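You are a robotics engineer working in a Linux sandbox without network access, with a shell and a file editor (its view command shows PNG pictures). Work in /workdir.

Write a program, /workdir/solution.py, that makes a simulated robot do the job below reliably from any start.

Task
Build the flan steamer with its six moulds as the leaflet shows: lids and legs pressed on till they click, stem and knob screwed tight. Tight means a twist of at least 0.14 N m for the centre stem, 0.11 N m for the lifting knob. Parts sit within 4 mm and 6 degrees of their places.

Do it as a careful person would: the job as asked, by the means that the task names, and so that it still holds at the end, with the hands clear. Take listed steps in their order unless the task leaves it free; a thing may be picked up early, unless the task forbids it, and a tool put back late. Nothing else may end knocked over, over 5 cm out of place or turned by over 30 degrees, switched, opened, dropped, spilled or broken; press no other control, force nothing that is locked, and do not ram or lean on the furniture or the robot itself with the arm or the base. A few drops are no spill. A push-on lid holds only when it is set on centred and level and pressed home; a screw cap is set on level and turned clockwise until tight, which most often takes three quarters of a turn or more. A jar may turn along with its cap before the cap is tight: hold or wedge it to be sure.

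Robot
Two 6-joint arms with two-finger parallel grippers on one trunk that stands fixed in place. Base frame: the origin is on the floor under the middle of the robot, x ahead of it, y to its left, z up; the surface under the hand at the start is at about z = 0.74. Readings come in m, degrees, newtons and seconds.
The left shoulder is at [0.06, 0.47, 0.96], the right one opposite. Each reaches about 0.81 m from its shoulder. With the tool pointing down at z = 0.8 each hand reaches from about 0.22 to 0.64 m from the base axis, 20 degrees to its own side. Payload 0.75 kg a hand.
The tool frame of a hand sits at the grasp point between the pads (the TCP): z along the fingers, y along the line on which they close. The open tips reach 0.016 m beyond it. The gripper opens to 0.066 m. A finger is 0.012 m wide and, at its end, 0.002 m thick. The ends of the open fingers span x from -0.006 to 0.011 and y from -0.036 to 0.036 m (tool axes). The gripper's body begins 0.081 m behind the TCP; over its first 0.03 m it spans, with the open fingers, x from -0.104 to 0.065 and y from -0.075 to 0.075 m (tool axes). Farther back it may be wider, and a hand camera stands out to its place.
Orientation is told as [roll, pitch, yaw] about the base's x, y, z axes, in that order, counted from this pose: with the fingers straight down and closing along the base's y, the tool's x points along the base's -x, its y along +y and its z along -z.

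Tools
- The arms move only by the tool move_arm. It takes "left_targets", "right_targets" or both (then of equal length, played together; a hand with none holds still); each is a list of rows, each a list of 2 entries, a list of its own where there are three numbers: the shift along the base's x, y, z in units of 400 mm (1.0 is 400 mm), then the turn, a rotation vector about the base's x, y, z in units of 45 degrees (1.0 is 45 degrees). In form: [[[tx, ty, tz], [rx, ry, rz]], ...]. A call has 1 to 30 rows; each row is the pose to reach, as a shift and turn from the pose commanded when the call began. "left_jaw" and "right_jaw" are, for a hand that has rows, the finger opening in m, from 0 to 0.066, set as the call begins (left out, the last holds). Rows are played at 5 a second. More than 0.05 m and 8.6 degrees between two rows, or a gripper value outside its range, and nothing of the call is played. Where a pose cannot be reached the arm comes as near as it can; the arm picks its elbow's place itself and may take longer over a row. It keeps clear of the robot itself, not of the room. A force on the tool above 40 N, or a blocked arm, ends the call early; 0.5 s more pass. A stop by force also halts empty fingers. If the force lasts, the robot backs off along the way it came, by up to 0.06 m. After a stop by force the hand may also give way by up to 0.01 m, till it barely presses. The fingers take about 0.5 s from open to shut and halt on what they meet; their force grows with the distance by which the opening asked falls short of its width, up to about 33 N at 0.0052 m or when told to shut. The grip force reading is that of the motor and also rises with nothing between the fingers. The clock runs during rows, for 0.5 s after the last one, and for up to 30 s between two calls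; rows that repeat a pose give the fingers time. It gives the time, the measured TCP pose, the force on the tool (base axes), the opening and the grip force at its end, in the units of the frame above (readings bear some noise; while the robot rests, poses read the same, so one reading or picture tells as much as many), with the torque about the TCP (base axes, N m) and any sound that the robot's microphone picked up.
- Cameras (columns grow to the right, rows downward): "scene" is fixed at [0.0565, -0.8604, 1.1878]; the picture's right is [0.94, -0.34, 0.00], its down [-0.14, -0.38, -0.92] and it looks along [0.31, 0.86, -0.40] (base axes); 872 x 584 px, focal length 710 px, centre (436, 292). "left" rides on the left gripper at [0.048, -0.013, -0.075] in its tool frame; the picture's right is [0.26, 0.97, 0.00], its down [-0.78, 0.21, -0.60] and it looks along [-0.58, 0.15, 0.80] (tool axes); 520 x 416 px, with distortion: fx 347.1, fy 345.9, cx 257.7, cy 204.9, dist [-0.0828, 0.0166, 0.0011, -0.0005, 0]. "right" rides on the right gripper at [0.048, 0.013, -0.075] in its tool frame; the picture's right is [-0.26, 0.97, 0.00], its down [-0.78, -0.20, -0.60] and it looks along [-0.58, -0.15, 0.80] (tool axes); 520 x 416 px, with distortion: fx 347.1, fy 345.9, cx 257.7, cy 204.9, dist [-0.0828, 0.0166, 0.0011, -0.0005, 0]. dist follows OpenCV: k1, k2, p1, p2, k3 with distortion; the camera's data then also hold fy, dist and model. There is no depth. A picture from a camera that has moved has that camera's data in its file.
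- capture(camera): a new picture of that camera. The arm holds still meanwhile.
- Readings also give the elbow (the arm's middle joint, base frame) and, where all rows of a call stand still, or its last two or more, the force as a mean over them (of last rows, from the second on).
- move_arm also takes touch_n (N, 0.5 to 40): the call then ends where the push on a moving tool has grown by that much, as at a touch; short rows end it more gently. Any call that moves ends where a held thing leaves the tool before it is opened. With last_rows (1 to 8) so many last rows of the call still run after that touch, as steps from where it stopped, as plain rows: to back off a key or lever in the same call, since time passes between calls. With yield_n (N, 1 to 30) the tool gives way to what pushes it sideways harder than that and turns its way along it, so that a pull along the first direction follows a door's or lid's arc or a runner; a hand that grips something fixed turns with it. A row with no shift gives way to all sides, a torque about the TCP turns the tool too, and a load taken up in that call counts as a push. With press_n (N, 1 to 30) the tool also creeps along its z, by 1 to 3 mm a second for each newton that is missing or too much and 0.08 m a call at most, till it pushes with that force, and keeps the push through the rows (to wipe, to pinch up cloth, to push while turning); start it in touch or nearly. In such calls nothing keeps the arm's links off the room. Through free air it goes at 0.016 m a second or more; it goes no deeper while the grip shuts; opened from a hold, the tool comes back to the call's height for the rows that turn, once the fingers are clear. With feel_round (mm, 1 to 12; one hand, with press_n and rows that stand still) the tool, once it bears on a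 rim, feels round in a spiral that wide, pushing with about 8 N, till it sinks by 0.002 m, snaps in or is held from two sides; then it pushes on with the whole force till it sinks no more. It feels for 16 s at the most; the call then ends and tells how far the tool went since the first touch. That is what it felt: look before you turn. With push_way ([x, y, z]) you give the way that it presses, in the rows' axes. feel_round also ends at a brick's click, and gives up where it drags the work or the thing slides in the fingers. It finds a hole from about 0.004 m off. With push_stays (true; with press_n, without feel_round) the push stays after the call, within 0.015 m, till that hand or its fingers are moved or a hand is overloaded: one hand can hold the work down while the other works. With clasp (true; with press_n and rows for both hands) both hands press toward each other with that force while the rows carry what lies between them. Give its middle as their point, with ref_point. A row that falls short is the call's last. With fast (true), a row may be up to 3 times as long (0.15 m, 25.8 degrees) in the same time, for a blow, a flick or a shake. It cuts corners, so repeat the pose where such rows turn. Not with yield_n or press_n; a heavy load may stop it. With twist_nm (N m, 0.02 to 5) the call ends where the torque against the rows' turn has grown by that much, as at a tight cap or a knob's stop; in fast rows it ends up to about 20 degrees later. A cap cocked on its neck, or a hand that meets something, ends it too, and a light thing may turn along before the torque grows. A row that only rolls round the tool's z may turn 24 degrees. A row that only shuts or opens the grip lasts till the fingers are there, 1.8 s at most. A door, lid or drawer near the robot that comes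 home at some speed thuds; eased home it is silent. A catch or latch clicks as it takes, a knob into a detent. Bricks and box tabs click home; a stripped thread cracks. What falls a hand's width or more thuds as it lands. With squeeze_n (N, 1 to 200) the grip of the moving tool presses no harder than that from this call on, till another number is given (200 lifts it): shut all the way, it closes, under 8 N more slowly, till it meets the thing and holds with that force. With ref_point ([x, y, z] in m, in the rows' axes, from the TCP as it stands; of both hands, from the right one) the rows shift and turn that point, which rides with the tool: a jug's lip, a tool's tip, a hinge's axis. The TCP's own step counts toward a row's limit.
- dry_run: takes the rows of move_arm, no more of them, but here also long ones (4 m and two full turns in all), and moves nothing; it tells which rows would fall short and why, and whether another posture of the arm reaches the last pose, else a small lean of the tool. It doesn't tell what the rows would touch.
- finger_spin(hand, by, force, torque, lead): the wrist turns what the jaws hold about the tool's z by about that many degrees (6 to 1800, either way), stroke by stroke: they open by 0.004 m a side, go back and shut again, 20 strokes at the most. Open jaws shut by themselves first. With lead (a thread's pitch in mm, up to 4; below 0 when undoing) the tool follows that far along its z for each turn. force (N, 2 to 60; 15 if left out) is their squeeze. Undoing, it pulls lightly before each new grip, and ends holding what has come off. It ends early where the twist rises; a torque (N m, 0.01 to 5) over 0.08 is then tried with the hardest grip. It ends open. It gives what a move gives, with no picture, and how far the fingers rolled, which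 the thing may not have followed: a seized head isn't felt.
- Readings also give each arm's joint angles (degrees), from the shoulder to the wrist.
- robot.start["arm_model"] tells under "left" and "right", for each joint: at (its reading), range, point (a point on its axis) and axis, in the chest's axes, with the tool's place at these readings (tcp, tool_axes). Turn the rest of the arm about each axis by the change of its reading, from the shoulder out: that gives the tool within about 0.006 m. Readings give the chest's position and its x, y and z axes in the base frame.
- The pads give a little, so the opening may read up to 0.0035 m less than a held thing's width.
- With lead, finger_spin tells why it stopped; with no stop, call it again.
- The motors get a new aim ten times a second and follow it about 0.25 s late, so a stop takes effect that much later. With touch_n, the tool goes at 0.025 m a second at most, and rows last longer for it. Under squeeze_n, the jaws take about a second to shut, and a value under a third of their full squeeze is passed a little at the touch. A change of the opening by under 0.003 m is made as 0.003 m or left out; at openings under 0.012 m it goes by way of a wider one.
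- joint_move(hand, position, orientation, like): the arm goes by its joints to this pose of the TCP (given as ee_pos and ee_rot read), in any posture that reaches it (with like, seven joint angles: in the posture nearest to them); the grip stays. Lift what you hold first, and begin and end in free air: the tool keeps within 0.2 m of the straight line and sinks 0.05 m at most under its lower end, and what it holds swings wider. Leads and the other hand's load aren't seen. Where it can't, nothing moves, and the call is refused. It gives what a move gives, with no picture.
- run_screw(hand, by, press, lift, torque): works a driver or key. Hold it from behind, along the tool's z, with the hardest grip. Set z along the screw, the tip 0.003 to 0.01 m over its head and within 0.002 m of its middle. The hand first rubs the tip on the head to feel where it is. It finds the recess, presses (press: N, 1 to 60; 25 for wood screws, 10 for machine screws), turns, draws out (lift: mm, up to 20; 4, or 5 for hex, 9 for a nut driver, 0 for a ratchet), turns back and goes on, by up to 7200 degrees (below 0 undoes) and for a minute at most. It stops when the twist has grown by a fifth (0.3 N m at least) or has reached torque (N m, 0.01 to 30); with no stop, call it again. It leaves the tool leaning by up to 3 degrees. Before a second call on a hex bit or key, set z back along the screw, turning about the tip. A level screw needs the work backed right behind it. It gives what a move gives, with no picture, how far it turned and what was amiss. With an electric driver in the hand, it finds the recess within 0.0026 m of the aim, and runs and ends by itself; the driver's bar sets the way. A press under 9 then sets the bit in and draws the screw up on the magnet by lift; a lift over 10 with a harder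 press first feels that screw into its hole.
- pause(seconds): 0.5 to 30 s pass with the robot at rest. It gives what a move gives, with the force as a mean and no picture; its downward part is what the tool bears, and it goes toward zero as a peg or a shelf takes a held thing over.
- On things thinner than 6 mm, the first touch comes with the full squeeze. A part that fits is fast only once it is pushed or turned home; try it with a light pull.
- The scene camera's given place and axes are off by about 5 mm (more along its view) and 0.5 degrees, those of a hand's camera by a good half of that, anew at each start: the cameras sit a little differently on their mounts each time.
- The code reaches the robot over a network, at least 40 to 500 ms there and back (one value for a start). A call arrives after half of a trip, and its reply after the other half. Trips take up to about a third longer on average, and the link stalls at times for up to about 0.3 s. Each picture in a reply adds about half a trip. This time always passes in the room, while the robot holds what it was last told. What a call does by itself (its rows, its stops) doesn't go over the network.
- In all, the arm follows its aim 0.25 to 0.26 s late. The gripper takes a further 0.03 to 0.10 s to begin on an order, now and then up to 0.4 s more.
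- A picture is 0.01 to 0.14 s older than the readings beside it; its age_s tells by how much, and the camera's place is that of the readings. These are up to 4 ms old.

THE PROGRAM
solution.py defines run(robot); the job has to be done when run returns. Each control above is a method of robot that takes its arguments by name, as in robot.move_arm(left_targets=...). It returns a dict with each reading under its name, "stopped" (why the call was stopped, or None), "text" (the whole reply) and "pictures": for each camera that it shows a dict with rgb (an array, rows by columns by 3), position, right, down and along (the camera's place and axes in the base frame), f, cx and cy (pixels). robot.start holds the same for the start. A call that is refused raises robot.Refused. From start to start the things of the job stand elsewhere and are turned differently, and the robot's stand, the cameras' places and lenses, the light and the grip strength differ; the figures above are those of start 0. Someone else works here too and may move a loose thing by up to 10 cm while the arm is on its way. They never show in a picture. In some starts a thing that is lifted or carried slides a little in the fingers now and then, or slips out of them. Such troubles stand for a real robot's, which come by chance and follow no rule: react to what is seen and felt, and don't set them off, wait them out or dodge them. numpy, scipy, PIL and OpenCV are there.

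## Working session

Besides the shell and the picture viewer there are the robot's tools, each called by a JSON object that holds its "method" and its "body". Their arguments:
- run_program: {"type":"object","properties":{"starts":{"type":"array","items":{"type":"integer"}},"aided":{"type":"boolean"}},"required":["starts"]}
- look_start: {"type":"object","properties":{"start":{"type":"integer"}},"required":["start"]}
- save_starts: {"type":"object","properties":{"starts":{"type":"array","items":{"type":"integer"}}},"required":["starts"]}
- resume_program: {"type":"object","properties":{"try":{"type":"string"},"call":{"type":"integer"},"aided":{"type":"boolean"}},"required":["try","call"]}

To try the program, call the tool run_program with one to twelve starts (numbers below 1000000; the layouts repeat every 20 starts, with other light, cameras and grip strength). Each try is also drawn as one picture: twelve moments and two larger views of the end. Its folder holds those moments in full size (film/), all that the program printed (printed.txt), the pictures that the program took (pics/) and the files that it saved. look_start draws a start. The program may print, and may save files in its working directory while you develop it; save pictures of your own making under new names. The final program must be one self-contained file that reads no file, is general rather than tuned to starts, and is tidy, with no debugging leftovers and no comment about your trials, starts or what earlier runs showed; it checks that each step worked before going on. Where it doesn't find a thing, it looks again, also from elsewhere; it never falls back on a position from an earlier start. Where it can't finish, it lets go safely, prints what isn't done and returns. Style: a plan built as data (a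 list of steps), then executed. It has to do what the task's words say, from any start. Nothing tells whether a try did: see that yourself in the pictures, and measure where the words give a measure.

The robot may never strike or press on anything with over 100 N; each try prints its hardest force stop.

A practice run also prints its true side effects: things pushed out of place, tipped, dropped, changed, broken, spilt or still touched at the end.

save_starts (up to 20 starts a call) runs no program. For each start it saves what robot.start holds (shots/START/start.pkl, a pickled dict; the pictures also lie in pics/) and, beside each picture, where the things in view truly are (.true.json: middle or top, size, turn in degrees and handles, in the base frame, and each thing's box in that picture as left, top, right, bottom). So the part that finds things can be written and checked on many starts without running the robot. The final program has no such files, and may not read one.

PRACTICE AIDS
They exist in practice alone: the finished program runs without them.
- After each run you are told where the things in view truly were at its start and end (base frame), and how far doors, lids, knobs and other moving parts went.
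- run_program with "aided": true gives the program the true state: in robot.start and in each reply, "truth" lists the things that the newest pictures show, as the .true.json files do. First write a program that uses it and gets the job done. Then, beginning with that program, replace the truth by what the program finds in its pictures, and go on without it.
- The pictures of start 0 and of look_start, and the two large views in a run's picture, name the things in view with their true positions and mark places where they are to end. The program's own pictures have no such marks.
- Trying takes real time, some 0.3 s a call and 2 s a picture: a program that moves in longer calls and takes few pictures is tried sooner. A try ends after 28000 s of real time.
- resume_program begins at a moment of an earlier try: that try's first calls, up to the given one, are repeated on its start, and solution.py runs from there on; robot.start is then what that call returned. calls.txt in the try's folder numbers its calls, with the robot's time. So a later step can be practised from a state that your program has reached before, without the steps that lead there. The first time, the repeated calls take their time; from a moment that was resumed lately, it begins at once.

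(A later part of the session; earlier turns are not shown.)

```bash
cd /workdir; cat src/50_room.py src/60_planning.py
```

```text
# ---------------------------------------------------------------- the room

COUNTS = {"base": 1, "shelf": 1, "lid": 6, "mould": 6, "stem": 1, "knob": 1, "leg": 3}


def around(point, radius):
    return norm((MAP - point)[..., :2]) < radius


def lying(shape, yaw):
    """The pose of a rod that lies with its middle on the origin and its top toward yaw."""
    return frame(shape.radius * UP, rot_z(yaw) @ rot_y(90 * DEG)) @ frame(-shape.height / 2 * UP)


class Room:
    """What has been found: the parts, the trays and the leaflet."""

    def __init__(self, belief):
        self.belief = belief
        self.lost = [Part(belief, kind, np.eye(4), np.zeros(6)) for kind, n in COUNTS.items() for _ in range(n)]
        self.base = self.lost[0]
        self.parts = []
        self.pins = []  # where the rods stood on their tray
        self.last_seen = {}
        self.in_tray = self.in_table = -np.ones(MAP.shape[:2], np.float32)
        self.leaflet = frame((0.6, 0, TABLE_Z)), 0.3

    def steamer(self):
        """The base, then all that has been put on it."""
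        return [self.base] + [part for part in self.parts if part.rides_on(self.base) and part is not self.base]

    def loose(self, kind):
        return [part for part in self.parts if part.kind == kind and part.parent is None]

    def forget(self, part):
        self.last_seen[part.kind] = part.place()
        part.put(None, part.pose(), np.zeros(6))
        self.parts.remove(part)
        self.lost.insert(0, part)

    def read_table(self, views):
        """Finds the blue trays, the table between them, and the foot of the white leaflet."""
        red, _, blue = cv2.split(table_picture(views) + 1)
        blueness = (blue - red) / (blue + red)
        low, high = np.percentile(blueness[(MAP[..., 0] < 0.6) & (red > 40)], (30, 93))
        trays = [rectangle(points) for points in patches(blueness > 0.3 * low + 0.7 * high, 0.025)[:2]]
        if len(trays) < 2:
            raise Trouble("the two trays were not found")
        self.in_tray = depth_inside(trays)
        self.in_table = depth_inside([cv2.convexHull(np.vstack(trays))])
        table = MAP[self.in_table > 0]
        wood = np.median(blueness[(self.in_table > 0) & (self.in_tray < 0)])
        behind = (self.in_table < 0) & (MAP[..., 0] > table[:, 0].mean())
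        self.leaflet = frame((table[:, 0].max() + 0.06, table[:, 1].mean(), TABLE_Z)), 0.3
        for points in patches(behind & (blueness > wood / 2) & (red > 70), 0.01)[:1]:
            ends = MAP[tuple(cv2.approxPolyDP(cv2.convexHull(points), 5, True)[:, 0, ::-1].T)]
            left, right = max(zip(ends, np.roll(ends, 1, 0)), key=lambda pair: pair[0][1] - pair[1][1])
            self.leaflet = frame((left + right) / 2, rot_z(bearing(left - right) - np.pi / 2)), norm(left - right) / 2

    def floor(self, point):
        """The height of what a thing stands on there, and how sure that is in mm."""
        depth = on_map(self.in_tray, point)
        return (TRAY_Z if depth > 0 else TABLE_Z), (0.3 if abs(depth) > 0.012 else 2.0)

    def columns(self, without=None):
        """The parts as upright columns: x, y, top, radius."""
        found = [np.zeros((0, 4))]
        for part in self.parts:
            if part is not without:
                pose, radii = part.pose(), part.shape.discs[:, 3]
                tops = apply(pose, part.shape.discs[:, :3]) + np.outer(radii * np.sin(tilt(pose)), UP)
                found.append(np.c_[tops, radii])
        return np.vstack(found)

    def gaps(self, without=None):
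        """For each place of the map, how far it is to the nearest part."""
        free = np.ones(MAP.shape[:2], np.uint8)
        for x, y, _, radius in (self.columns(without) - (*MAP[0, 0], 0)) / GRID:
            cv2.circle(free, (round(y), round(x)), round(radius), 0, -1)
        return GRID * cv2.distanceTransform(free, cv2.DIST_L2, 5)

    def flat(self):
        """For each place of the map, how far it is to a tray's rim or pin."""
        return np.min([np.abs(self.in_tray)] + [norm((MAP - pin)[..., :2]) for pin in self.pins], 0)

    def free_for(self, part, margin):
        """The places of the map where a part would stand level and this clear of other things."""
        return (self.gaps(part) > part.shape.radius + margin) & (self.flat() > part.shape.radius + 0.012)

    def best_spot(self, allowed, cost):
        """The pose on the table or a tray at the allowed place of least cost."""
        if not allowed.any():
            raise Trouble("there is no free place on the table")
        point = MAP[allowed][cost[allowed].argmin()]
        return frame((*point[:2], self.floor(point)[0]))

    def candidates(self, kind, views, area, count):
        if kind in ("base", "shelf"):
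            wider = cv2.dilate(area.astype(np.uint8), np.ones((55, 55), np.uint8)) > 0
            scores, turns = spider_map(score_map(views, SEAT, wider))
        else:
            scores, turns = score_map(views, SHAPES[kind], area), np.zeros(area.shape)
        return [frame((*MAP[index][:2], self.floor(MAP[index])[0]), rot_z(turns[index] + more * DEG))
                for score, index in peaks(scores * area, count, 0.015) if score > 0.1
                for more in ((0, 15, 30) if kind == "knob" else (0,))]

    def fallen_candidates(self, kind, views, area, count):
        """Likely poses of a rod that leans or lies. A tray's rim has the outline of a lying rod, but is not pale."""
        rests = [frame(7 * MM * UP, rot_z(yaw) @ rot_y(angle)) for angle in np.arange(9, 85, 9.3) * DEG
                 for yaw in np.linspace(0, 2 * np.pi, int(40 * np.sin(angle)), endpoint=False)]
        rests += [frame(SHAPES[kind].radius * UP, rot_z(yaw * DEG) @ rot_y(90 * DEG)) for yaw in range(0, 360, 6)]
        found = [(score, shifted(rest, (*MAP[index][:2], self.floor(MAP[index])[0])))
                 for rest in rests for score, index in peaks(score_map(views, SHAPES[kind], area, rest), 1, 0)]
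        found.sort(key=lambda entry: -entry[0])
        return [pose for _, pose in found[:40]
                if tilt(pose) < 60 * DEG or shine(views, SHAPES[kind], pose) > 0.55][:count]

    def try_at(self, part, pose, views, across=20, tries=80):
        """Fits the part near a pose to the views; gives how well they bear it out."""
        part.put(None, pose, np.zeros(6))
        along, tip = (self.floor(pose[:3, 3])[1], 0.1) if tilt(pose) < DEG else (1, 1) if part.lies() else (3, 4)
        part.loosen(part.doubt(across, along, tip, 5))
        shares = [fit(view.recalled(), [part], self.parts, 0.5, tries) for view in views]
        shares = [share for share in shares if share is not None]
        return sum(shares) / (len(shares) + 0.15)

    def calibrate(self, views):
        """Finds the base between the trays in the view that shows it best, and learns from the other
        views of it how far the arms are from their readings."""
        between = (self.in_tray < -0.02) & (self.in_table > -0.04)
        known, trials = self.belief.snapshot(), []
        for view in views:
            for pose in self.candidates("base", [view], between, 2):
                share = self.try_at(self.base, pose, [view])
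                trials.append((share * (on_map(self.in_tray, self.base.place()) < 0), pose, view))
                self.belief.restore(known)
            if any(share > 0.8 for share, _, _ in trials):
                break
        for _, pose, first in sorted(trials, key=lambda trial: -trial[0])[:4]:
            self.try_at(self.base, pose, [first])
            matched = [first]
            for view in views * 2:
                if view not in matched and (fit(view.recalled(), [self.base], need=0.6, tries=60) or 0) >= 0.6:
                    matched.append(view)
            if all(sum(view.camera is other.camera for view in matched) >= 2 for other in views):
                self.parts.append(self.lost.pop(0))
                return
            self.belief.restore(known)
        raise Trouble("the base was not found")

    def locate(self, kind, views, area, fallen=False):
        """Looks in the views for the lost parts of a kind. Gives the likeliest places that it turned down."""
        lost = [part for part in self.lost if part.kind == kind]
        room = min(SHAPES[kind].radius, 0.03) - 5 * MM
        candidates = self.fallen_candidates if fallen else self.candidates
        across, tries, least = (5, 100, 0.42) if fallen else (3, 12, 0.52)
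        poses = candidates(kind, views, area & (self.gaps() > room), 2 * len(lost) + 4) if lost else []
        tried = [(1.0, pose) for pose in poses]
        for need in (0.68, least):
            waiting, tried = sorted(tried, key=lambda entry: -entry[0]), []
            for share, pose in waiting:
                if not lost or on_map(self.gaps(), pose[:3, 3]) < room:
                    continue
                known = self.belief.snapshot()
                share = self.try_at(lost[0], pose, views, across, tries) if share > need else share
                if share > need and on_map(self.gaps(), lost[0].place()) > room:
                    self.lost.remove(lost[0])
                    self.parts.append(lost.pop(0))
                else:
                    self.belief.restore(known)
                    tried.append((share, pose))
        return [pose[:3, 3] for _, pose in tried[:3]]


# ---------------------------------------------------------------- grips and ways

class Hold(NamedTuple):
    """How a kind of part is held and put in its place. Lengths are in mm."""
    height: float  # middle of the pads' contact on the part's axis
    depth: float  # how far the fingertips reach past it
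    lowest: float  # the fingertips stay above this height of the part
    width: float  # opening when it is held
    opening: float  # opening to take it and to let it go
    entries: tuple = (0,)  # heights over its place at which it must find its way in
    rest: float = 0  # height over its place at which it lies before it is pressed or screwed
    stir: float = 1  # radius of the circles in which it feels for its way in
    grip_turns: int = 24  # turns in which it can be taken
    place_turns: int = 24  # turns in which it fits its place
    easy_lean: float = 15  # lean of the hand, in degrees, that does it little harm
    press: float = 37  # the most that it is pushed with to make it click, in N as read
    weight: float = 0.06  # as the joints feel it, in kg


HOLDS = {
    "base": Hold(21, 5.5, 15.5, 5, 22, place_turns=3, easy_lean=25, weight=0.6),
    "mould": Hold(38, 12, 10, 51, 66, (6.5,), stir=0, easy_lean=30, weight=0.12),
    "lid": Hold(16.5, 4.5, 12, 16, 34, (6,), 1.5, stir=2.5, weight=0.02),
    "leg": Hold(60, 10, 40, 12.5, 28, (9,), 1.3, press=18),
    "pin": Hold(74.5, 3.5, 69, 4.5, 28),
    "shelf": Hold(16, 8, 7.5, 21.6, 36, (9,), place_turns=3, weight=0.6),
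    "stem": Hold(124, 12, 100, 22.8, 40, (90.5, 12.5), 3.4, easy_lean=10, weight=0.13),
    "knob": Hold(19, 7, 9, 38.5, 54, (11,), 6, stir=2.5, grip_turns=8),
}
TURNS = np.arange(24) * 15 * DEG
LEANS = (0, 4, 8, 12, 16, 20, 25, 30, 36, 42, 48, 54, 60)
STAND_EDGE = (0.165, 0.845)  # x and z of the upper front edge of the robot's own stand
HOVER = 0.045
LEAST_BEND = 33 * DEG


def grip_pose(hold, turn, lean, off_axis=PAD_MIDDLE):
    """The tool's pose in the frame of the part that it holds."""
    axes = tool_axes(turn, lean)
    height = max(hold.height, hold.lowest + hold.depth * np.cos(lean) + 6 * abs(np.sin(lean)))
    return frame(height * MM * UP - axes @ (off_axis, 0, TIP - hold.depth * MM), axes)


def grip_leans(part, place):
    """The leans of the hand against a part's axis that are worth trying, each with its cost.
    A rod is stood up only with the camera toward its top, from where the whole of it can be seen."""
    if not part.lies():
        easy = HOLDS[part.kind].easy_lean
        return [(sign * a * DEG, factor * (a / easy) ** 2) for a in LEANS for sign, factor in ((1, 1), (-1, 1.5))]
    if tilt(place) < DEG:
        return [(-a * DEG, ((a - 60) / 30) ** 2) for a in (60, 54, 66, 48, 75)]
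    return [(sign * a * DEG, ((a - 90) / 45) ** 2) for a in (90, 75, 105, 60, 120) for sign in (-1, 1)]


def hand_points(opening):
    """Points on the fingers, the gripper's body and the camera, in the tool frame."""
    points = [(48 + x, y, -62) for x in (-12, 12) for y in (-25, -10, 10, 25)]
    for z in (17, 11, 4, -4, -14, -24, -35, -47, -60, -72):
        back, front, thick = (np.interp(-z, (-17, 16, 35, 60), sizes)
                              for sizes in ((-2.5, -13, -20, -22), (10, 16, 23, 26), (3, 15, 32, 42)))
        points += [(x, side * (opening / MM / 2 + y), z) for x in np.linspace(back, front, 3)
                   for y in np.linspace(0, thick, 3) for side in (1, -1)]
    points += [(x, y, z) for i, x in enumerate(np.linspace(-104, 65, 12))
               for j, y in enumerate(np.linspace(-75, 75, 11))
               for z in ((-81, -111, -160) if i in (0, 11) or j in (0, 10) else (-81,))]
    return MM * np.array(points)


def part_points(part):
    """Points on a held part, in the tool frame."""
    ring = np.array([rot_z(a)[:, 0] for a in TURNS[::3]])
    discs = part.shape.discs
    return apply(part.relative(), (discs[:, None, :3] + discs[:, None, 3:] * ring).reshape(-1, 3))


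def column_gap(points, columns, most):
    """The least distance from the points to the columns, up to most."""
    reach = columns[:, 3:] + most
    columns = columns[(columns[:, :3] + reach > points.min(0)).all(1)
                      & (columns[:, :2] - reach < points.max(0)[:2]).all(1)]
    points = points[points[:, 2] < columns[:, 2].max(initial=0) + most]
    beside = np.hypot(points[:, :1] - columns[:, 0], points[:, 1:2] - columns[:, 1]) - columns[:, 3]
    above = points[:, 2:] - columns[:, 2]
    return np.where((beside > 0) & (above > 0), np.hypot(beside, above), np.maximum(beside, above)).min(initial=most)


class Planner:
    """Judges poses and ways of one arm, as the room is now, leaving one part out of account.
    A lenient one accepts a straighter arm and narrower gaps."""

    def __init__(self, room, arm, without=None, lenient=False):
        self.arm = arm
        self.least_bend, self.least_gap = (LEAST_BEND - 9 * DEG, 0.5 * MM) if lenient else (LEAST_BEND, 3 * MM)
        self.most_stoop = 69.5 if lenient else 68
        self.leaflet, self.leaflet_half = inverse(room.leaflet[0]), room.leaflet[1] + 0.01
        rims = MAP[::3, ::3][np.abs(room.in_tray[::3, ::3]) < 3.5 * MM]
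        self.columns = np.vstack([room.columns(without), np.c_[rims[:, :2], np.tile((0.752, 0.004), (len(rims), 1))],
                                  *((*pin[:2], 0.755, 0.003) for pin in room.pins), (*arm.shoulder[:2], 1.0, 0.08)])

    def clearance(self, pose, points, most=0.03):
        _, _, joints = forward(self.arm.shoulder, joints_for(self.arm.shoulder, pose))
        forearm = np.linspace(joints[2], joints[3], 8)[3:] - 0.045 * UP
        points = np.vstack([apply(pose, points), forearm])
        ahead, aside, up = apply(self.leaflet, points).T
        to_leaflet = np.max([0.42 * up - 0.91 * ahead, np.abs(aside) - self.leaflet_half, up - 0.28], 0).min()
        to_stand = (points[:, ::2] - STAND_EDGE).max(1).min()
        return min(column_gap(points, self.columns, most), to_leaflet, to_stand, points[:, 2].min() - TRAY_Z + 5 * MM)

    def strain(self, pose):
        """How awkward a pose is for the arm; infinite if it cannot work there."""
        q = self.arm.tool.reading_for(pose) / DEG
        if not (q[1] < self.most_stoop and self.least_bend / DEG < q[2] < 155
                and abs(q[3]) < 75 and 10 < q[4] < 118 and abs(q[5]) < 160):
            return np.inf
        return 0.15 * (q[5] / 90) ** 2 + 0.3 * (q[3] / 45) ** 2 + (max(0, 45 - q[2]) / 14) ** 2

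    def cost(self, pose, points, rise):
        """Strain at the pose and above it, plus a cost for coming near to things."""
        strain = max(self.strain(pose), self.strain(shifted(pose, rise * UP)))
        gap = self.clearance(pose, points, 0.014) if strain < np.inf else 0
        return strain + 3 * (1 - gap / 0.014) ** 2 if gap > self.least_gap else np.inf

    def place_costs(self, kind, place, grip):
        """The cost of putting a part on its place in each of TURNS."""
        hold = HOLDS[kind]
        points, rise = hand_points(hold.opening * MM), (hold.entries[0] + 12) * MM
        return np.array([self.cost(place @ frame(rotation=rot_z(turn)) @ grip, points, rise) for turn in TURNS])

    def best_grip(self, part, pose, place):
        """The best grip that takes the part from a pose to a place, or None."""
        hold = HOLDS[part.kind]
        hold = hold._replace(depth=hold.width / 5) if part.lies() else hold
        points, best = hand_points(hold.opening * MM), (np.inf, None)
        for lean, least in grip_leans(part, place):
            if least > best[0]:
                continue
            there = self.place_costs(part.kind, place, grip_pose(hold, 0, lean))
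            there = least + np.tile(there.reshape(hold.place_turns, -1).min(0), hold.place_turns)
            for k in range(0, 24, 24 // hold.grip_turns):
                grip = grip_pose(hold, TURNS[k], lean)
                if there[k] < best[0] and abs((pose @ grip)[2, 1]) < 0.14:
                    cost = there[k] + self.cost(pose @ grip, points, HOVER)
                    best = (cost, grip) if cost < best[0] else best
        return best[1]

    def best_turn(self, place):
        """The turn on its place that suits the held part best."""
        part = self.arm.load
        every = 24 // HOLDS[part.kind].place_turns
        costs = self.place_costs(part.kind, place, inverse(part.relative()))[::every]
        if costs.min() == np.inf:
            raise Trouble(f"the {part.kind} cannot be put there as it is held")
        return frame(rotation=rot_z(TURNS[::every][costs.argmin()]))

    def within_reach(self, pose):
        """The pose with the fingers swung outward as far as the arm needs to get there."""
        axis = -rot_z(bearing(pose[:3, 3] - self.arm.shoulder))[:, 1]
        for lean in np.arange(0, 60, 2) * DEG:
            leaned = frame(pose[:3, 3], rot_exp(axis * lean) @ pose[:3, :3])
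            if self.arm.tool.reading_for(leaned)[2] > LEAST_BEND - 2 * DEG:
                return leaned
        raise Trouble("a place is out of reach")

    def route(self, goal, opening):
        """Poses up from here, across as low as is safe, and down to the goal."""
        arm, here = self.arm, self.arm.pose()
        points = np.vstack([hand_points(opening)] + ([part_points(arm.load)] if arm.load else []))
        for level in np.arange(0.80, 1.03, 0.0125):
            ends = [self.within_reach(shifted(pose, max(0, level - apply(pose, points)[:, 2].min()) * UP))
                    for pose in (here, goal)]
            a, b = (joints_for(arm.shoulder, end) for end in ends)
            rows = 2 + int(max(np.abs(b - a).max() / (7 * DEG), norm((ends[1] - ends[0])[:3, 3]) / 0.03))
            across = [forward(arm.shoulder, q)[0] for q in np.linspace(a, b, rows)]
            if all(self.clearance(pose, points) > 0.018 for pose in across):
                return line(here, ends[0], 0.03) + across + line(ends[1], goal, 0.025)
        raise Trouble("there is no free way")

    def viewpoints(self, point, distance):
        """Free poses from which the hand's camera sees a point, from different sides, best first."""
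        arm, points, found = self.arm, hand_points(OPEN), []
        camera = arm.camera.local
        for turn, lean in itertools.product(TURNS, (-15 * DEG, 0, 20 * DEG)):
            axes = tool_axes(turn, lean)
            pose = frame(point - axes @ (camera[:3, 3] + distance * camera[:3, 2]), axes)
            if self.strain(pose) < np.inf and pose[2, 3] > 0.83 and self.clearance(pose, points) > 0.02:
                found.append((self.strain(pose) + lean, turn, pose))
        chosen = []
        for _, turn, pose in sorted(found, key=lambda entry: entry[0]):
            if all(abs(wrap(turn - other)) > 55 * DEG for other, _ in chosen):
                chosen.append((turn, pose))
        return [pose for _, pose in chosen]
```

```bash
cd /workdir; grep -n "^class \|^def " src/10_geom.py src/30_vision.py; sed -n '/^class Part/,/^class [A-Z]/p' src/30_vision.py | head -90; sed -n '/^def outline/,$p' src/30_vision.py
```

```text
src/10_geom.py:24:def rot_x(a):
src/10_geom.py:29:def rot_y(a):
src/10_geom.py:34:def rot_z(a):
src/10_geom.py:39:def rot_exp(vector):
src/10_geom.py:43:def rot_log(matrix):
src/10_geom.py:47:def frame(p=(0, 0, 0), rotation=np.eye(3)):
src/10_geom.py:53:def inverse(pose):
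src/10_geom.py:57:def apply(pose, points):
src/10_geom.py:61:def shifted(pose, by):
src/10_geom.py:65:def norm(v):
src/10_geom.py:69:def wrap(angle, period=2 * np.pi):
src/10_geom.py:73:def bearing(v):
src/10_geom.py:77:def tilt(pose):
src/10_geom.py:81:def twists(pose):
src/10_geom.py:87:def cross(a, b):
src/10_geom.py:91:def small_move(x):
src/10_geom.py:104:def tool_axes(yaw, lean=0.0):
src/10_geom.py:109:def forward(shoulder, q):
src/10_geom.py:121:def joints_for(shoulder, pose):
src/30_vision.py:3:def sample(image, uv):
src/30_vision.py:12:def picture_pose(picture):
src/30_vision.py:17:class View:
src/30_vision.py:98:class Belief:
src/30_vision.py:139:def spread(across, along, tip, turn):
src/30_vision.py:144:class Node:
src/30_vision.py:175:class Part(Node):
src/30_vision.py:192:class Tool:
src/30_vision.py:240:def outline(view, part, others=(), pixels=3.0, pose=None):
src/30_vision.py:260:def balanced(weights, normals):
src/30_vision.py:269:def edge_rows(view, node, points, tangents):
src/30_vision.py:278:def refine(view, outlines, prior, reaches=(3, 2, 2, 1.5, 1.5)):
src/30_vision.py:294:def best_shift(view, uv, normals, weights, reach, blur):
src/30_vision.py:302:def search(view, outlines, prior, tries):
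src/30_vision.py:325:def fit(view, parts, others=(), need=0.55, tries=16):
src/30_vision.py:334:def fit_outlines(view, outlines, need, tries):
class Part(Node):
    def __init__(self, belief, kind, pose, sigmas):
        super().__init__(belief, None, pose, sigmas)
        self.kind, self.shape = kind, SHAPES[kind]

    def rides_on(self, node):
        return self is node or isinstance(self.parent, Part) and self.parent.rides_on(node)

    def lies(self):
        return tilt(self.pose()) > 60 * DEG

    def doubt(self, across, along, tip, turn):
        """Sigmas of its pose; the turn of a round part that stands does not count."""
        counts = self.kind in ("base", "shelf", "knob") or tilt(self.pose()) > 6 * DEG
        return spread(across, along, tip, turn if counts else 0.001)


class Tool:
def outline(view, part, others=(), pixels=3.0, pose=None):
    """The part's edges that the view can see: points and tangents in its frame, and weights."""
    pose = part.pose() if pose is None else pose
    eye = view.camera.place()
    middle = apply(pose, (0, 0, part.shape.height / 2))
    step = pixels * norm(eye - middle) / view.focal[0]
    points, tangents, weights = part.shape.edges(apply(inverse(pose), eye), step)
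    world = apply(pose, points)
    seen = np.flatnonzero(view.shows(world))
    for thing in [part] + [other for other in others if other is not part]:
        into = inverse(pose if thing is part else thing.pose())
        local, local_eye = apply(into, world[seen]), apply(into, eye)
        size = np.hypot(thing.shape.radius, thing.shape.height / 2)
        ray = local_eye - local
        near = norm(np.cross(ray, local - (0, 0, thing.shape.height / 2))) < size * norm(ray)
        if near.any():
            seen = np.delete(seen, np.flatnonzero(near)[thing.shape.hides(local[near], local_eye)])
    return points[seen], tangents[seen], weights[seen]


def balanced(weights, normals):
    """Weights that sum to one and keep long straight edges from outvoting the rest."""
    alike = normals @ normals.T
    for _ in range(4):
        alike *= alike
    weights = weights / np.sqrt(alike @ weights + 1e-3)
    return weights / weights.sum()


def edge_rows(view, node, points, tangents):
    """Pixels and normals of a node's edge points, and how each pixel moves with the state."""
    pose, camera = node.pose(), view.camera.pose()
    world = apply(pose, points)
    uv, normals = view.project_edges(world, tangents @ pose[:3, :3].T, camera)
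    slope = ((view.project(world + 1e-5 * np.eye(3)[:, None], camera) - uv) * normals).sum(2).T / 1e-5
    return uv, normals, np.c_[slope, np.cross(world, slope)] @ (node.jacobian() - view.camera.jacobian())


def refine(view, outlines, prior, reaches=(3, 2, 2, 1.5, 1.5)):
    """Moves the state till the outlines lie on edges. Gives each node's share of matched edge,
    the covariance this takes off, and how surprising the new state is."""
    belief = view.camera.belief
    for reach in reaches:
        rows, shares = [], {}
        for node, (points, tangents, weights) in outlines.items():
            uv, normals, jacobian = edge_rows(view, node, points, tangents)
            offset, sure = view.nearest_edges(uv, normals, reach)
            trust = weights * sure * min(1.0, 120 / weights.sum())
            rows.append((jacobian, -offset, trust / (1 + (2.5 * offset / reach) ** 2)))
            shares[node] = balanced(weights, normals) @ ((sure > 0) & (np.abs(offset) < 0.9))
        belief.x, gain, surprise = belief.solve(prior, *(np.concatenate(column) for column in zip(*rows)))
    return shares, gain, surprise


def best_shift(view, uv, normals, weights, reach, blur):
    """The shift of an outline in the picture, within reach, that puts most of it on edges."""
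    steps = np.arange(-int(reach / blur), int(reach / blur) + 1) * blur
    shifts = np.stack(np.meshgrid(steps, steps), -1).reshape(-1, 2)
    scores = view.agreement(uv + shifts[:, None], normals, blur) @ weights / weights.sum()
    return scores.max(), shifts[scores.argmax()]


def search(view, outlines, prior, tries):
    """Tries states drawn from the belief, each slid to where it matches best; gives the best few."""
    belief = view.camera.belief
    thin = max(1, sum(len(o[0]) for o in outlines.values()) // 130)
    rows = [(*edge_rows(view, node, o[0][::thin], o[1][::thin]), o[2][::thin]) for node, o in outlines.items()]
    uv, normals, jacobian, weights = (np.concatenate(column) for column in zip(*rows))
    used = np.flatnonzero(np.abs(jacobian).sum(0))
    values, vectors = np.linalg.eigh(belief.cov[np.ix_(used, used)])
    root = vectors * np.sqrt(np.maximum(values, 0))
    doubt = norm(jacobian[:, used] @ root).max()
    blur = 1.0 if doubt < 6 else 2.0
    dice = np.random.default_rng(0)
    found = []
    for k in range(tries if doubt > 1.5 else 1):
        draw = root @ dice.normal(size=len(used)) * (k > 0)
        slide = np.linalg.lstsq(normals, jacobian[:, used] @ draw, rcond=None)[0]
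        moved = uv + normals * (jacobian[:, used] @ draw - normals @ slide)[:, None]
        score, shift = best_shift(view, moved, normals, weights, np.clip(3 * doubt, 2, 60), blur)
        found.append((score, ((moved + shift - uv) * normals).sum(1)))
    found.sort(key=lambda entry: -entry[0])
    return [belief.solve(prior, jacobian, -offsets, weights)[0] for _, offsets in found[:4]]


def fit(view, parts, others=(), need=0.55, tries=16):
    """Fits parts that hang together to a view; see fit_outlines."""
    def outlines():
        seen = {part: outline(view, part, others) for part in parts}
        return {part: o for part, o in seen.items() if o[2].sum() > 8}

    return fit_outlines(view, outlines, need, tries)


def fit_outlines(view, outlines, need, tries):
    """Changes the belief only if the outlines match the view well enough.
    Gives the share of them that matched, or None if too little of them is in view."""
    belief = view.camera.belief
    prior = belief.x.copy()

    def total(seen, shares):
        return np.average([shares[p] for p in seen], weights=[seen[p][2].sum() for p in seen])

    seen = outlines()
    if sum(o[2].sum() for o in seen.values()) < 15:
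        return None
    results = []
    for belief.x in search(view, seen, prior, tries):
        shares, _, surprise = refine(view, seen, prior, (4, 3, 2, 1.5))
        results.append((total(seen, shares) - 0.003 * surprise, belief.x))
    belief.x = max(results, key=lambda entry: entry[0])[1]
    seen = outlines() or seen
    shares, gain, surprise = refine(view, seen, prior, (2, 1.5, 1.5))
    share = total(seen, shares) - 0.003 * max(0, surprise - 20)
    if share < need:
        belief.x = prior
    else:
        belief.cov = belief.cov - (gain + gain.T) / 2
    return share
```

```bash
cd /workdir; cat src/40_arm.py; sed -n 296,312p src/70_job.py
```

```text
# ---------------------------------------------------------------- the arms

OPEN = 0.066
HEAVY = 1.4  # load on the shoulder, in kg m, that it lifts with ease
STIFFNESS = np.array([2.4, 5.0, 5.0, 2.4, 2.4, 1.0]) / DEG
LEAD = DEG * np.array([[-0.13, -0.45, -0.35, -0.12, -0.22, -0.18], [0.13, 0.42, 0.2, 0.12, 0.2, 0.18]])
LEAD_PER_LOAD = DEG * np.array([[0, -2.28, -0.88, 0, 0, 0], [0, -0.77, -0.33, 0, 0, 0]])


class Trouble(Exception):
    """A step did not go as planned."""


class DeadEnd(Exception):
    """Trying again would not help."""


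def read_pose(reply, hand):
    turn = Rotation.from_euler("xyz", reply[hand + "_ee_rot"], degrees=True).as_matrix()
    return frame(reply[hand + "_ee_pos"], turn @ FINGERS_DOWN)


def line(a, b, step, angle=7.5 * DEG):
    """Poses on the straight way from a to b, b included."""
    turn = rot_log(b[:3, :3] @ a[:3, :3].T)
    n = max(1, int(np.ceil(max(norm(b[:3, 3] - a[:3, 3]) / step, norm(turn) / angle))))
    return [frame(a[:3, 3] + k / n * (b - a)[:3, 3], rot_exp(k / n * turn) @ a[:3, :3]) for k in range(1, n + 1)]


class Arm:
    """Moves one hand to true poses, leading each joint by its friction and sag."""

    def __init__(self, robot, belief, hand):
        start = robot.start
        self.robot, self.belief, self.hand = robot, belief, hand
        self.shoulder = np.array(start["arm_model"][hand]["point"][1]) + start["chest position"]
        self.tool = Tool(belief, self.shoulder)
        self.camera = Node(belief, self.tool, np.eye(4), spread(2.5, 3.0, 0.25, 0.25))
        self.aim = read_pose(start, hand)
        self.lead_trim = np.zeros((2, 6))
        self.load = None
        self.clicks = 0
        self.note(start)

    def note(self, reply):
        self.reading = reading = read_pose(reply, self.hand)
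        self.posture = list(reply[self.hand + "_joint angles"])
        self.width = reply[self.hand + "_grip_width"]
        self.push = reply[self.hand + "_force"][2]
        self.twist = -reading[:3, 2] @ reply[self.hand + "_moment"]
        self.tool.read(reading)

    def ask(self, control, **arguments):
        """Calls the robot, and counts the clicks that it heard meanwhile."""
        try:
            reply = getattr(self.robot, control)(**arguments)
        except self.robot.Refused as refusal:
            raise Trouble(f"{control} was refused: {refusal}") from None
        self.clicks += any(row.startswith("heard") and ("snap" in row or "click" in row)
                           for row in reply["text"].splitlines())
        return reply

    def pose(self):
        return self.tool.pose()

    def distance(self, point):
        return norm((point - self.shoulder)[..., :2])

    def has_dropped(self):
        return self.load is not None and self.width < 0.5 * HOLDS[self.load.kind].width * MM

    def burden(self, q, part):
        """The load on the joints with a part in the hand."""
        return self.tool.load(q, HOLDS[part.kind].weight if part else 0)

    def lead(self, q):
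        """How far the aim must be from each joint for it to move down (row 0) or up (row 1)."""
        return self.lead_trim + LEAD + LEAD_PER_LOAD * self.burden(q, self.load)

    def joint_aim(self):
        return joints_for(self.shoulder, self.aim)

    def aim_to_push(self, force, over=None):
        """The joint aim that pushes down with about this force, along the plumb line through a reading."""
        over = self.reading if over is None else over
        q = joints_for(self.shoulder, shifted(over, (self.reading - over)[2, 3] * UP))
        pose, axes, points = forward(self.shoulder, q)
        bend = force * (axes * cross(pose[:3, 3] - points, -UP)).sum(1) / STIFFNESS
        low, high = self.lead(q)
        return q + np.clip((low + high) / 2 + 3 * bend, low, high) + bend

    def take_aim(self):
        """Gives the arm an absolute aim where it is, so that the aim is known again."""
        pose = forward(self.shoulder, self.aim_to_push(0))[0]
        angles = Rotation.from_matrix(pose[:3, :3] @ FINGERS_DOWN).as_euler("xyz", degrees=True)
        self.aim = forward(self.shoulder, self.tool.q)[0]
        with contextlib.suppress(Trouble):
            self.note(self.ask("joint_move", hand=self.hand, position=pose[:3, 3].tolist(),
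                               orientation=angles.tolist(), like=self.posture))
            self.aim = pose

    def send(self, poses, **options):
        """Plays commanded poses as rows. Gives False if the robot stopped early."""
        for first in range(0, len(poses), 30):
            batch = poses[first:first + 30]
            options[self.hand + "_targets"] = [[((p - self.aim)[:3, 3] / 0.4).tolist(),
                                                (rot_log(p[:3, :3] @ self.aim[:3, :3].T) / (45 * DEG)).tolist()]
                                               for p in batch]
            reply = self.ask("move_arm", **options)
            self.note(reply)
            self.aim = batch[-1]
            if reply["stopped"] or "out of reach" in reply["text"]:
                self.take_aim()
                return False
        return True

    def play(self, aims, **options):
        poses = [self.aim]
        for aim in aims:
            poses += line(poses[-1], forward(self.shoulder, aim)[0], 0.048, 8.3 * DEG)
        return self.send(poses[1:], **options)

    def bear_down(self, force, rows=3, over=None):
        return self.play(np.linspace(self.joint_aim(), self.aim_to_push(force, over), rows + 1)[1:])

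    def roll(self, by, step, rest=0, **options):
        """Turns the last joint alone."""
        poses = [self.aim @ frame(rotation=rot_z(a)) for a in np.linspace(0, by, 1 + int(np.ceil(abs(by) / step)))[1:]]
        return self.send(poses + poses[-1:] * rest, **options)

    def set_jaw(self, opening, rows=2):
        self.play([self.aim_to_push(0)] * rows, **{self.hand + "_jaw": float(min(opening, OPEN))})

    def follow(self, poses, rest=1, free=True, **options):
        """Takes the tool through true poses, one a row. In free air it learns from where it comes to rest."""
        path = [self.tool.q]
        for q in map(self.tool.reading_for, poses):
            # Under a heavy load the shoulder jams if its aim runs far ahead.
            climb = np.interp(self.burden(path[-1], self.load)[1], (1.2, 1.32, HEAVY, 1.5), (7, 2, 0.7, 0.3)) * DEG
            path += list(np.linspace(path[-1], q, 2 + int(max(0, path[-1][1] - q[1]) / climb))[1:])
        aims, at, bias, way = [], self.tool.q, self.joint_aim() - self.tool.q, np.zeros(6)
        for q in path[1:]:
            low, high = self.lead(q)
            moving = np.abs(q - at) > 0.025 * DEG
            way = np.where(moving, np.sign(q - at), way)
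            still = np.clip(bias, 0.75 * low + 0.25 * high, 0.25 * low + 0.75 * high)
            lead = np.select([way > 0, way < 0], [high, low], still)
            if not aims and np.abs(lead - bias).max() > 0.3 * DEG:
                aims.append(at + bias + 0.8 * (lead - bias))
            at = np.where(moving, q, at)
            aims.append(at + lead)
        done = self.play(aims + aims[-1:] * rest, **options)
        if self.has_dropped() or not done:
            raise Trouble("a part slipped out" if self.has_dropped() else "a move was stopped")
        if free:
            miss = np.clip(path[-1] - self.tool.q, -0.25 * DEG, 0.25 * DEG)
            self.lead_trim = 0.75 * self.lead_trim + 0.35 * miss * [way < 0, way > 0]

    def go(self, pose, step=0.02, **options):
        """A straight move of the tool."""
        self.follow(line(self.pose(), pose, step), **options)

    def sink(self, poses, point):
        """A short way down. Where the forearm is about level, the shoulder's friction would spoil it:
        then the shoulder stays still, and the tool tilts a little about a point of it instead."""
        axis, angles = rot_z(bearing(poses[0][:3, 3] - self.shoulder))[:, 1], np.linspace(-1.5, 1.5, 11) * DEG

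        def tilted(pose, angle):
            pivot = frame(apply(pose, point))
            return pivot @ frame(rotation=rot_exp(angle * axis)) @ inverse(pivot) @ pose

        def sparing(pose):
            shoulders = [self.tool.reading_for(tilted(pose, angle))[1] for angle in angles]
            return tilted(pose, np.interp(self.tool.q[1], shoulders, angles))

        self.follow(map(sparing, poses) if self.tool.q[1:3].sum() < 97 * DEG else poses, rest=2, free=False)

    def settle(self, pose, point, within, free=True):
        """Moves to a pose again and again till a point of the tool is this near to its place."""
        for _ in range(6):
            miss = apply(self.pose(), point) - apply(pose, point)
            if norm(miss[:2]) < within and abs(miss[2]) < 1.5 * MM:
                return
            self.go(pose, 0.01, free=free)

    def finger_corners(self):
        spans = np.array([[[0, self.width / 2, 0]], [[0, -self.width / 2, 0]]])
        return (FINGERS + spans) * (1, SIDE[self.hand], 1)

    def picture(self):
        return self.ask("capture", camera=self.hand)["pictures"][self.hand]

    def look(self):
        """A new view from the hand's camera, without the fingers."""
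        view = View(self.picture(), self.camera, self.width).recalled()
        for corners in self.finger_corners():
            outer = corners[0] + 0.6 * (corners[0] - corners[1])
            for piece in (np.vstack([corners[:4], outer, corners[-2:]]), corners[3:]):
                hull = cv2.convexHull(view.project(piece, self.camera.relative()).round().astype(np.int32))
                cv2.fillConvexPoly(view.clear, hull, 0)
                cv2.polylines(view.clear, [hull], True, 0, 9)
        return view

    def find_camera(self):
        """Learns where the camera sits from the outline of the open fingers; tells if they were seen."""
        picture = self.picture()
        self.camera.local = inverse(self.reading) @ picture_pose(picture)
        points, tangents = [], []
        for corners in self.finger_corners():
            for a, b, n in zip(corners, corners[1:], (30, 6, 40)):
                points.append(a + np.linspace(0.1, 0.9, n)[:, None] * (b - a))
                tangents.append(np.tile((b - a) / norm(b - a), (n, 1)))
        lines = np.vstack(points), np.vstack(tangents), np.ones(152)
        return fit_outlines(View(picture, self.camera, self.width), lambda: {self.tool: lines}, 0.8, 40) > 0.8
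        """Loose parts of a kind with an arm to take them, best first: the nearer arm, then the part last handled,
        then the side that has more of them, then the nearest."""
        if not self.room.loose(kind):
            self.search(kind, self.table_spots(self.room.last_seen.get(kind, self.room.base.place())))
        parts = self.room.loose(kind)
        if not parts:
            raise DeadEnd(f"no {kind} was found")
        nearer = {part: self.nearer_arm(part.place()) for part in parts}

        def rank(choice):
            part, arm = choice
            return (arm is not nearer[part], part is not self.in_work, -list(nearer.values()).count(arm),
                    arm.distance(part.place()))

        return sorted(itertools.product(parts, self.arms), key=rank)

    def places_for(self, part, planner, slots):
```

```bash
cd /workdir; cat src/90_dev.py; cat ex/drop.py; cat ex/r.py; cat dev.py ed.py
```

```text
# ---------------------------------------------------------------- DEV ONLY
import pickle, time, traceback, os, functools
np.set_printoptions(precision=1,suppress=True,linewidth=190)
class Recorder:
    def __init__(s, robot):
        s.robot=robot; s.start=robot.start; s.Refused=robot.Refused; s.log=[]; s.n=0; s.t=0; s.truth=None; s.first=0
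    def __getattr__(s, name):
        def call(**kw):
            r=getattr(s.robot,name)(**kw); s.n+=1; s.t=r.get('t',s.t)
            q=dict(r); q['pictures']={c:{**p,'rgb':cv2.imencode('.webp',np.asarray(p['rgb']),[cv2.IMWRITE_WEBP_QUALITY,90])[1]} for c,p in r.get('pictures',{}).items()}
            s.log.append((name,dict(kw),q))
            extra=[l for l in r['text'].split('\n') if not l.startswith(('t:','left_','right_','chest','taken')) and "joints allow" not in l and not l.startswith("stops so far")]
            if extra or r['stopped']: print('  #%d'%s.n,name,'STOP' if r['stopped'] else '',r['stopped'] or '',' | '.join(extra)[:200])
            return r
        return call
    def save(s):
        pickle.dump(({**s.start,'pictures':{}},s.log,s.first),open('rec.pkl','wb'))
def draw(view,parts,others=None,k=1,crop=None,flip=True):
    im=cv2.resize(np.ascontiguousarray(view.rgb[...,::-1]),None,fx=k,fy=k,interpolation=cv2.INTER_CUBIC);U=[]
    for c in cv2.findContours((view.clear<.5).astype(np.uint8),cv2.RETR_LIST,cv2.CHAIN_APPROX_SIMPLE)[0]: cv2.polylines(im,[(c*k).astype(np.int32)],True,(0,0,160))
    for p in parts:
        o=outline(view,p,parts if others is None else others,3.0)
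        if len(o[0])==0: continue
        uv=(view.project(apply(p.pose(),o[0]))+.5)*k-.5;U.append(uv)
        for u in uv.round().astype(int):
            if 0<=u[0]<im.shape[1] and 0<=u[1]<im.shape[0]: im[u[1]:u[1]+1+(k>2),u[0]:u[0]+1+(k>2)]=(0,255,0)
    if crop and U:
        U=np.vstack(U);c=(U.min(0)+U.max(0))/2
        im=cv2.getRectSubPix(im,crop,(float(round(c[0])),float(round(c[1]))))
    return im[::-1,::-1].copy() if flip else im
class Dev: robot=None; builder=None; step=0; resume=None; saving=True; stop_after=99; limit=4000; maps={}
def _ids():
    d={id(v):('g',k) for k,v in globals().items() if isinstance(v,type) and v.__module__==Arm.__module__}
    d.update({id(v):('s',k) for k,v in SHAPES.items()}); d[id(Dev.robot)]=('r',0)
    r=Dev.builder.room
    if True: d[id(r.in_tray)]=('m',0); d[id(r.in_table)]=('m',1)
    return d
def save_state():
    if not Dev.saving: return
    ids=_ids()
    class P(pickle.Pickler):
        def persistent_id(s,o): return ids.get(id(o))
    r=Dev.builder.room
    if r.in_tray is not None and not os.path.exists('maps.pkl'): pickle.dump((r.in_tray,r.in_table),open('maps.pkl','wb'))
    with open('state%d.pkl'%Dev.robot.n,'wb') as f: P(f).dump((Dev.builder,Dev.step,Dev.robot.n))
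def load_state(path,robot):
    maps=pickle.load(open(os.path.dirname(path)+'/maps.pkl','rb'))
    class U(pickle.Unpickler):
        def persistent_load(s,i): return {'g':lambda:globals()[i[1]],'s':lambda:SHAPES[i[1]],'r':lambda:robot,'m':lambda:maps[i[1]]}[i[0]]()
    Dev.builder,Dev.step,robot.n=U(open(path,'rb')).load(); robot.first=robot.n
    Dev.builder.room.__dict__.setdefault('pins',[])
    return Dev.builder
def say(*a): print('%4d %4.0fs'%(Dev.robot.n,Dev.robot.t),*a,flush=True)
def hook(cls,name,before=None,after=None):
    f=getattr(cls,name)
    @functools.wraps(f)
    def g(*a,**k):
        if before and Dev.robot: before(*a,**k)
        r=f(*a,**k)
        if after and Dev.robot: after(r,*a,**k)
        return r
    setattr(cls,name,g)
def mm(p): return (np.asarray(p)/MM).round(1)
def grip_text(part,grip):
    a=(part.pose()@grip)[:3,:3];yaw=bearing(a[:,1])-np.pi/2
    return 'yaw %.0f lean %.0f'%(wrap(yaw)/DEG,np.arcsin(a[:,2]@rot_z(yaw)[:,0])/DEG)
def _step(b,step):
    Dev.step=[i for i,s in enumerate(PLAN) if s is step][0]; say('=====',step.action,step.kind,'cpu %.0f'%time.process_time())
    if Dev.step>Dev.stop_after: raise Trouble('dev stop')
    if Dev.step: save_state()
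def _look(v,arm):
    v.n=Dev.robot.n
    if Dev.robot.t>Dev.limit: raise KeyboardInterrupt
def _sight(r,b,view,parts,sig,*a,**k):
    say('   sight',parts[0].kind,len(parts),'s%.1f'%(sig[0]/MM),None if r is None else '%.2f'%r,mm(parts[0].relative()[:3,3]))
    if Dev.saving: cv2.imwrite('v%04d.jpg'%view.n,draw(view,[p for p in b.room.parts if p in parts or p is b.arm.load or p.rides_on(b.room.base)],b.room.parts))
def _parts(r,b,*a):
    for k in COUNTS: print('   ',k,*[(p.place()[:2]/MM).round().astype(int) for p in b.room.parts if p.kind==k])
    print('    lost',[p.kind for p in b.room.lost],'leaflet',mm(b.room.leaflet[0][:2,3]),'%.0f %.2f'%(bearing(b.room.leaflet[0][:,0])/DEG,b.room.leaflet[1]))
hook(Builder,'__init__',after=lambda r,b,*a:setattr(Dev,'builder',b))
hook(Builder,'carry_out',_step)
hook(Arm,'look',after=_look)
hook(Builder,'sight',after=_sight)
hook(Builder,'survey',after=_parts)
hook(Builder,'fetch',lambda b,*a:save_state())
hook(Builder,'search',lambda b,kind,spots:say('SEARCH',kind,mm(spots[0]) if len(spots) else None))
hook(Builder,'take',lambda b,part,grip:say('take',part.kind,b.arm.hand,mm(part.place()),grip_text(part,grip),'LIES %.0f tilt %.0f grip %.0f'%(bearing(part.pose()[:,2])/DEG,tilt(part.pose())/DEG,180-tilt(grip)/DEG) if part.lies() else ''))
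hook(Builder,'close_on',after=lambda r,b,h:say('  closed %.1f'%(b.arm.width/MM)))
hook(Builder,'insert',lambda b,slot:say(' insert',mm(slot.place()),grip_text(b.arm.load,inverse(b.arm.load.relative()))),
     lambda r,b,slot:say('  in',mm(b.arm.load.place()-slot.place()),'tilt %.1f'%(tilt(b.arm.load.pose())/DEG),'push %.1f'%b.arm.push))
hook(Builder,'set_down',lambda b,spot:say(' set_down',mm(spot[:3,3]),'tilt %.0f'%(tilt(spot)/DEG)))
hook(Arm,'settle',after=lambda r,a,pose,point,*k:say('  settled',mm(apply(a.pose(),point)-apply(pose,point)),'q',(a.tool.q/DEG).round().astype(int)))
hook(Arm,'sink',after=lambda r,a,poses,point:say('  sunk',mm(apply(a.pose(),point)-apply(poses[-1],point)),'push %.1f'%a.push))
hook(Arm,'bear_down',after=lambda r,a,force,*k:force and say('   bear %d push %.1f'%(force,a.push),mm(a.pose()[:3,3])))
hook(Arm,'roll',after=lambda r,a,by,*k,**kw:say('   roll %.0f q6 %.0f twist %.2f push %.0f z %.1f'%(by/DEG,a.tool.q[5]/DEG,a.twist,a.push,a.pose()[2,3]/MM)))
hook(Builder,'check_seated',after=lambda r,b,part,local:say('  seated',mm((inverse(local)@part.relative())[:3,3])))
final_run=run
def run(robot):
    Dev.robot=robot=Recorder(robot)
    with open('log.txt','w') as f, contextlib.redirect_stdout(f):
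        try:
            if Dev.resume:
                b=load_state(Dev.resume,robot)
                try:
                    for step in PLAN[Dev.step:]: b.carry_out(step)
                    print('The steamer is built.')
                finally: b.stand_back()
            else: final_run(robot)
        except BaseException: traceback.print_exc(file=f)
        say('END cpu %.0f'%time.process_time())
    L=[l[:90] for l in open('log.txt').read().splitlines() if not l.startswith(' ') and not l[:1].isdigit()]
    print('\n'.join(L if len(L)<8 else L[:4]+['...%d'%len(L)]+L[-3:]))
    if Dev.saving: robot.save()
# ---- experiment: let the rod fall now and then
class X: kind='stem'; ways=[]
_insert=Builder.insert
def insert(b,slot):
    arm=b.arm;part=arm.load
    if part.kind==X.kind and X.ways:
        way,tip,up=X.ways.pop(0);say('DROP toward',way,tip,up)
        piv=frame(arm.pose()[:3,3]);arm.go(shifted(piv@frame(rotation=rot_exp(rot_z(way*DEG)[:,1]*tip*DEG))@inverse(piv)@arm.pose(),up*MM*UP),.01,free=False)
        arm.set_jaw(.066,6);arm.go(shifted(arm.pose(),.02*UP),free=False);arm.set_jaw(0)
        raise Trouble('a part slipped out')
    return _insert(b,slot)
Builder.insert=insert
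Dev.resume='/workdir/runs/034_start64/state333.pkl'; Dev.stop_after=6; Dev.limit=3000
_ls=load_state
def load_state(path,robot):
    b=_ls(path,robot);stem=b.room.loose('stem')[0];b.room.forget(stem);b.arm.note(robot.start);b.arm.take_aim();b.search('stem',[b.room.last_seen['stem']]);return b
import glob,pickle,sys,time,json,os
for f in sorted(glob.glob('/workdir/src/*.py')): exec(compile(open(f).read(),f,'exec'))
from mont import mont
def load(run):
    d=pickle.load(open(run+'/rec.pkl','rb'));start,log=d[:2];first=d[2] if len(d)>2 else 0
    files=sorted((f for f in glob.glob(run+'/pics/*.png') if not os.path.basename(f).startswith('000')),key=lambda f:int(os.path.basename(f).split('_')[0]))
    pics=[p for n,kw,r in log for p in r['pictures'].values()]
    for i,p in enumerate(pics): p['file']=files[i] if len(files)==len(pics) else None
    return start,[None]*first+log
def unpack(r):
    return {**r,'pictures':{c:{**p,'rgb':cv2.imread(p['file'])[...,::-1].copy() if p['file'] else cv2.imdecode(p['rgb'],1)} for c,p in r['pictures'].items()}}
def truth(s):
    T={};K={'steamer base':'base','pudding mould':'mould','mould lid':'lid','steamer shelf':'shelf','shelf leg':'leg'}
    for f in glob.glob('/workdir/shots/%d/pics/*.true.json'%(s%20)):
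        for t in json.load(open(f))['things']: T[tuple(t['centre'])]=(K.get(t['name'],t['name']),np.array(t['centre']),t['yaw'])
    T=list(T.values());l=max([t[1] for t in T if t[0]=='leg'],key=lambda p:p[0])
    return T+[('leg',l+(-.07,0,0),0),('stem',l+(-.12,-.045,0),0),('knob',l+(-.141,.017,0),0)]
class Replay:
    """Gives the recorded replies in order."""
    class Refused(Exception): pass
    def __init__(s,run,n=0): s.start,s.log=load(run);s.i=n
    def __getattr__(s,name):
        def call(**kw):
            if s.i>=len(s.log) or s.log[s.i][0]!=name: raise KeyboardInterrupt('replay parts at %d'%s.i)
            s.i+=1;return unpack(s.log[s.i-1][2])
        return call
def state(run,n):
    Dev.saving=False;Dev.robot=Recorder(Replay(run,n));return load_state('%s/state%d.pkl'%(run,n),Dev.robot)
def sub(f,a,b,n=1):
    s=open(f).read();assert s.count(a)>=1,(f,a);assert n==0 or s.count(a)==n,(f,a,s.count(a));open(f,'w').write(s.replace(a,b))
G,S,V,F,A,R,P,J,D=['/workdir/src/'+n+'.py' for n in '10_geom 20_shapes 30_vision 35_finding 40_arm 50_room 60_planning 70_job 90_dev'.split()]
```

```bash
cd /workdir; for f in runs/*/printed.txt runs/*/log.txt; do grep -H "slipped out" $f | head -3; done | sed 's/runs\///' | sort | uniq -c | awk '{$1=$1};1' | cut -c1-110 | head -60; ls runs | sed 's/_start.*//' | uniq -c | awk '$1>=6{printf "%s:%s ", $2,$1}'
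```

```text
1 028_start14/log.txt:set_up base: a part slipped out
1 028_start14/printed.txt:set_up base: a part slipped out
1 029_start29/log.txt:put_on shelf: a part slipped out
1 029_start29/printed.txt:put_on shelf: a part slipped out
1 029_start38/log.txt:put_on shelf: a part slipped out
1 029_start38/printed.txt:put_on shelf: a part slipped out
1 031_start58/log.txt:put_on stem: a part slipped out
1 034_start64/log.txt:put_on stem: a part slipped out
1 034_start64/printed.txt:put_on stem: a part slipped out
1 034_start98/log.txt:put_on shelf: a part slipped out
1 034_start98/printed.txt:put_on shelf: a part slipped out
1 035_start64/log.txt:put_on stem: a part slipped out
1 035_start64/printed.txt:put_on stem: a part slipped out
3 037_start64/log.txt:put_on stem: a part slipped out
3 037_start64/printed.txt:put_on stem: a part slipped out
3 038_start64/log.txt:put_on stem: a part slipped out
3 038_start64/printed.txt:put_on stem: a part slipped out
1 039_start64/log.txt:put_on stem: a part slipped out
1 039_start64/printed.txt:put_on stem: a part slipped out
1 040_start109/log.txt:put_on mould: a part slipped out
1 040_start109/printed.txt:put_on mould: a part slipped out
1 041_start114/printed.txt:put_on mould: a part slipped out
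1 041_start122/printed.txt:put_on stem: a part slipped out
1 053_start131/log.txt:put_on shelf: a part slipped out
1 053_start131/printed.txt:put_on shelf: a part slipped out
012:8 027:12 029:10 031:12 034:12 040:12 041:12 053:12 059:12 
```

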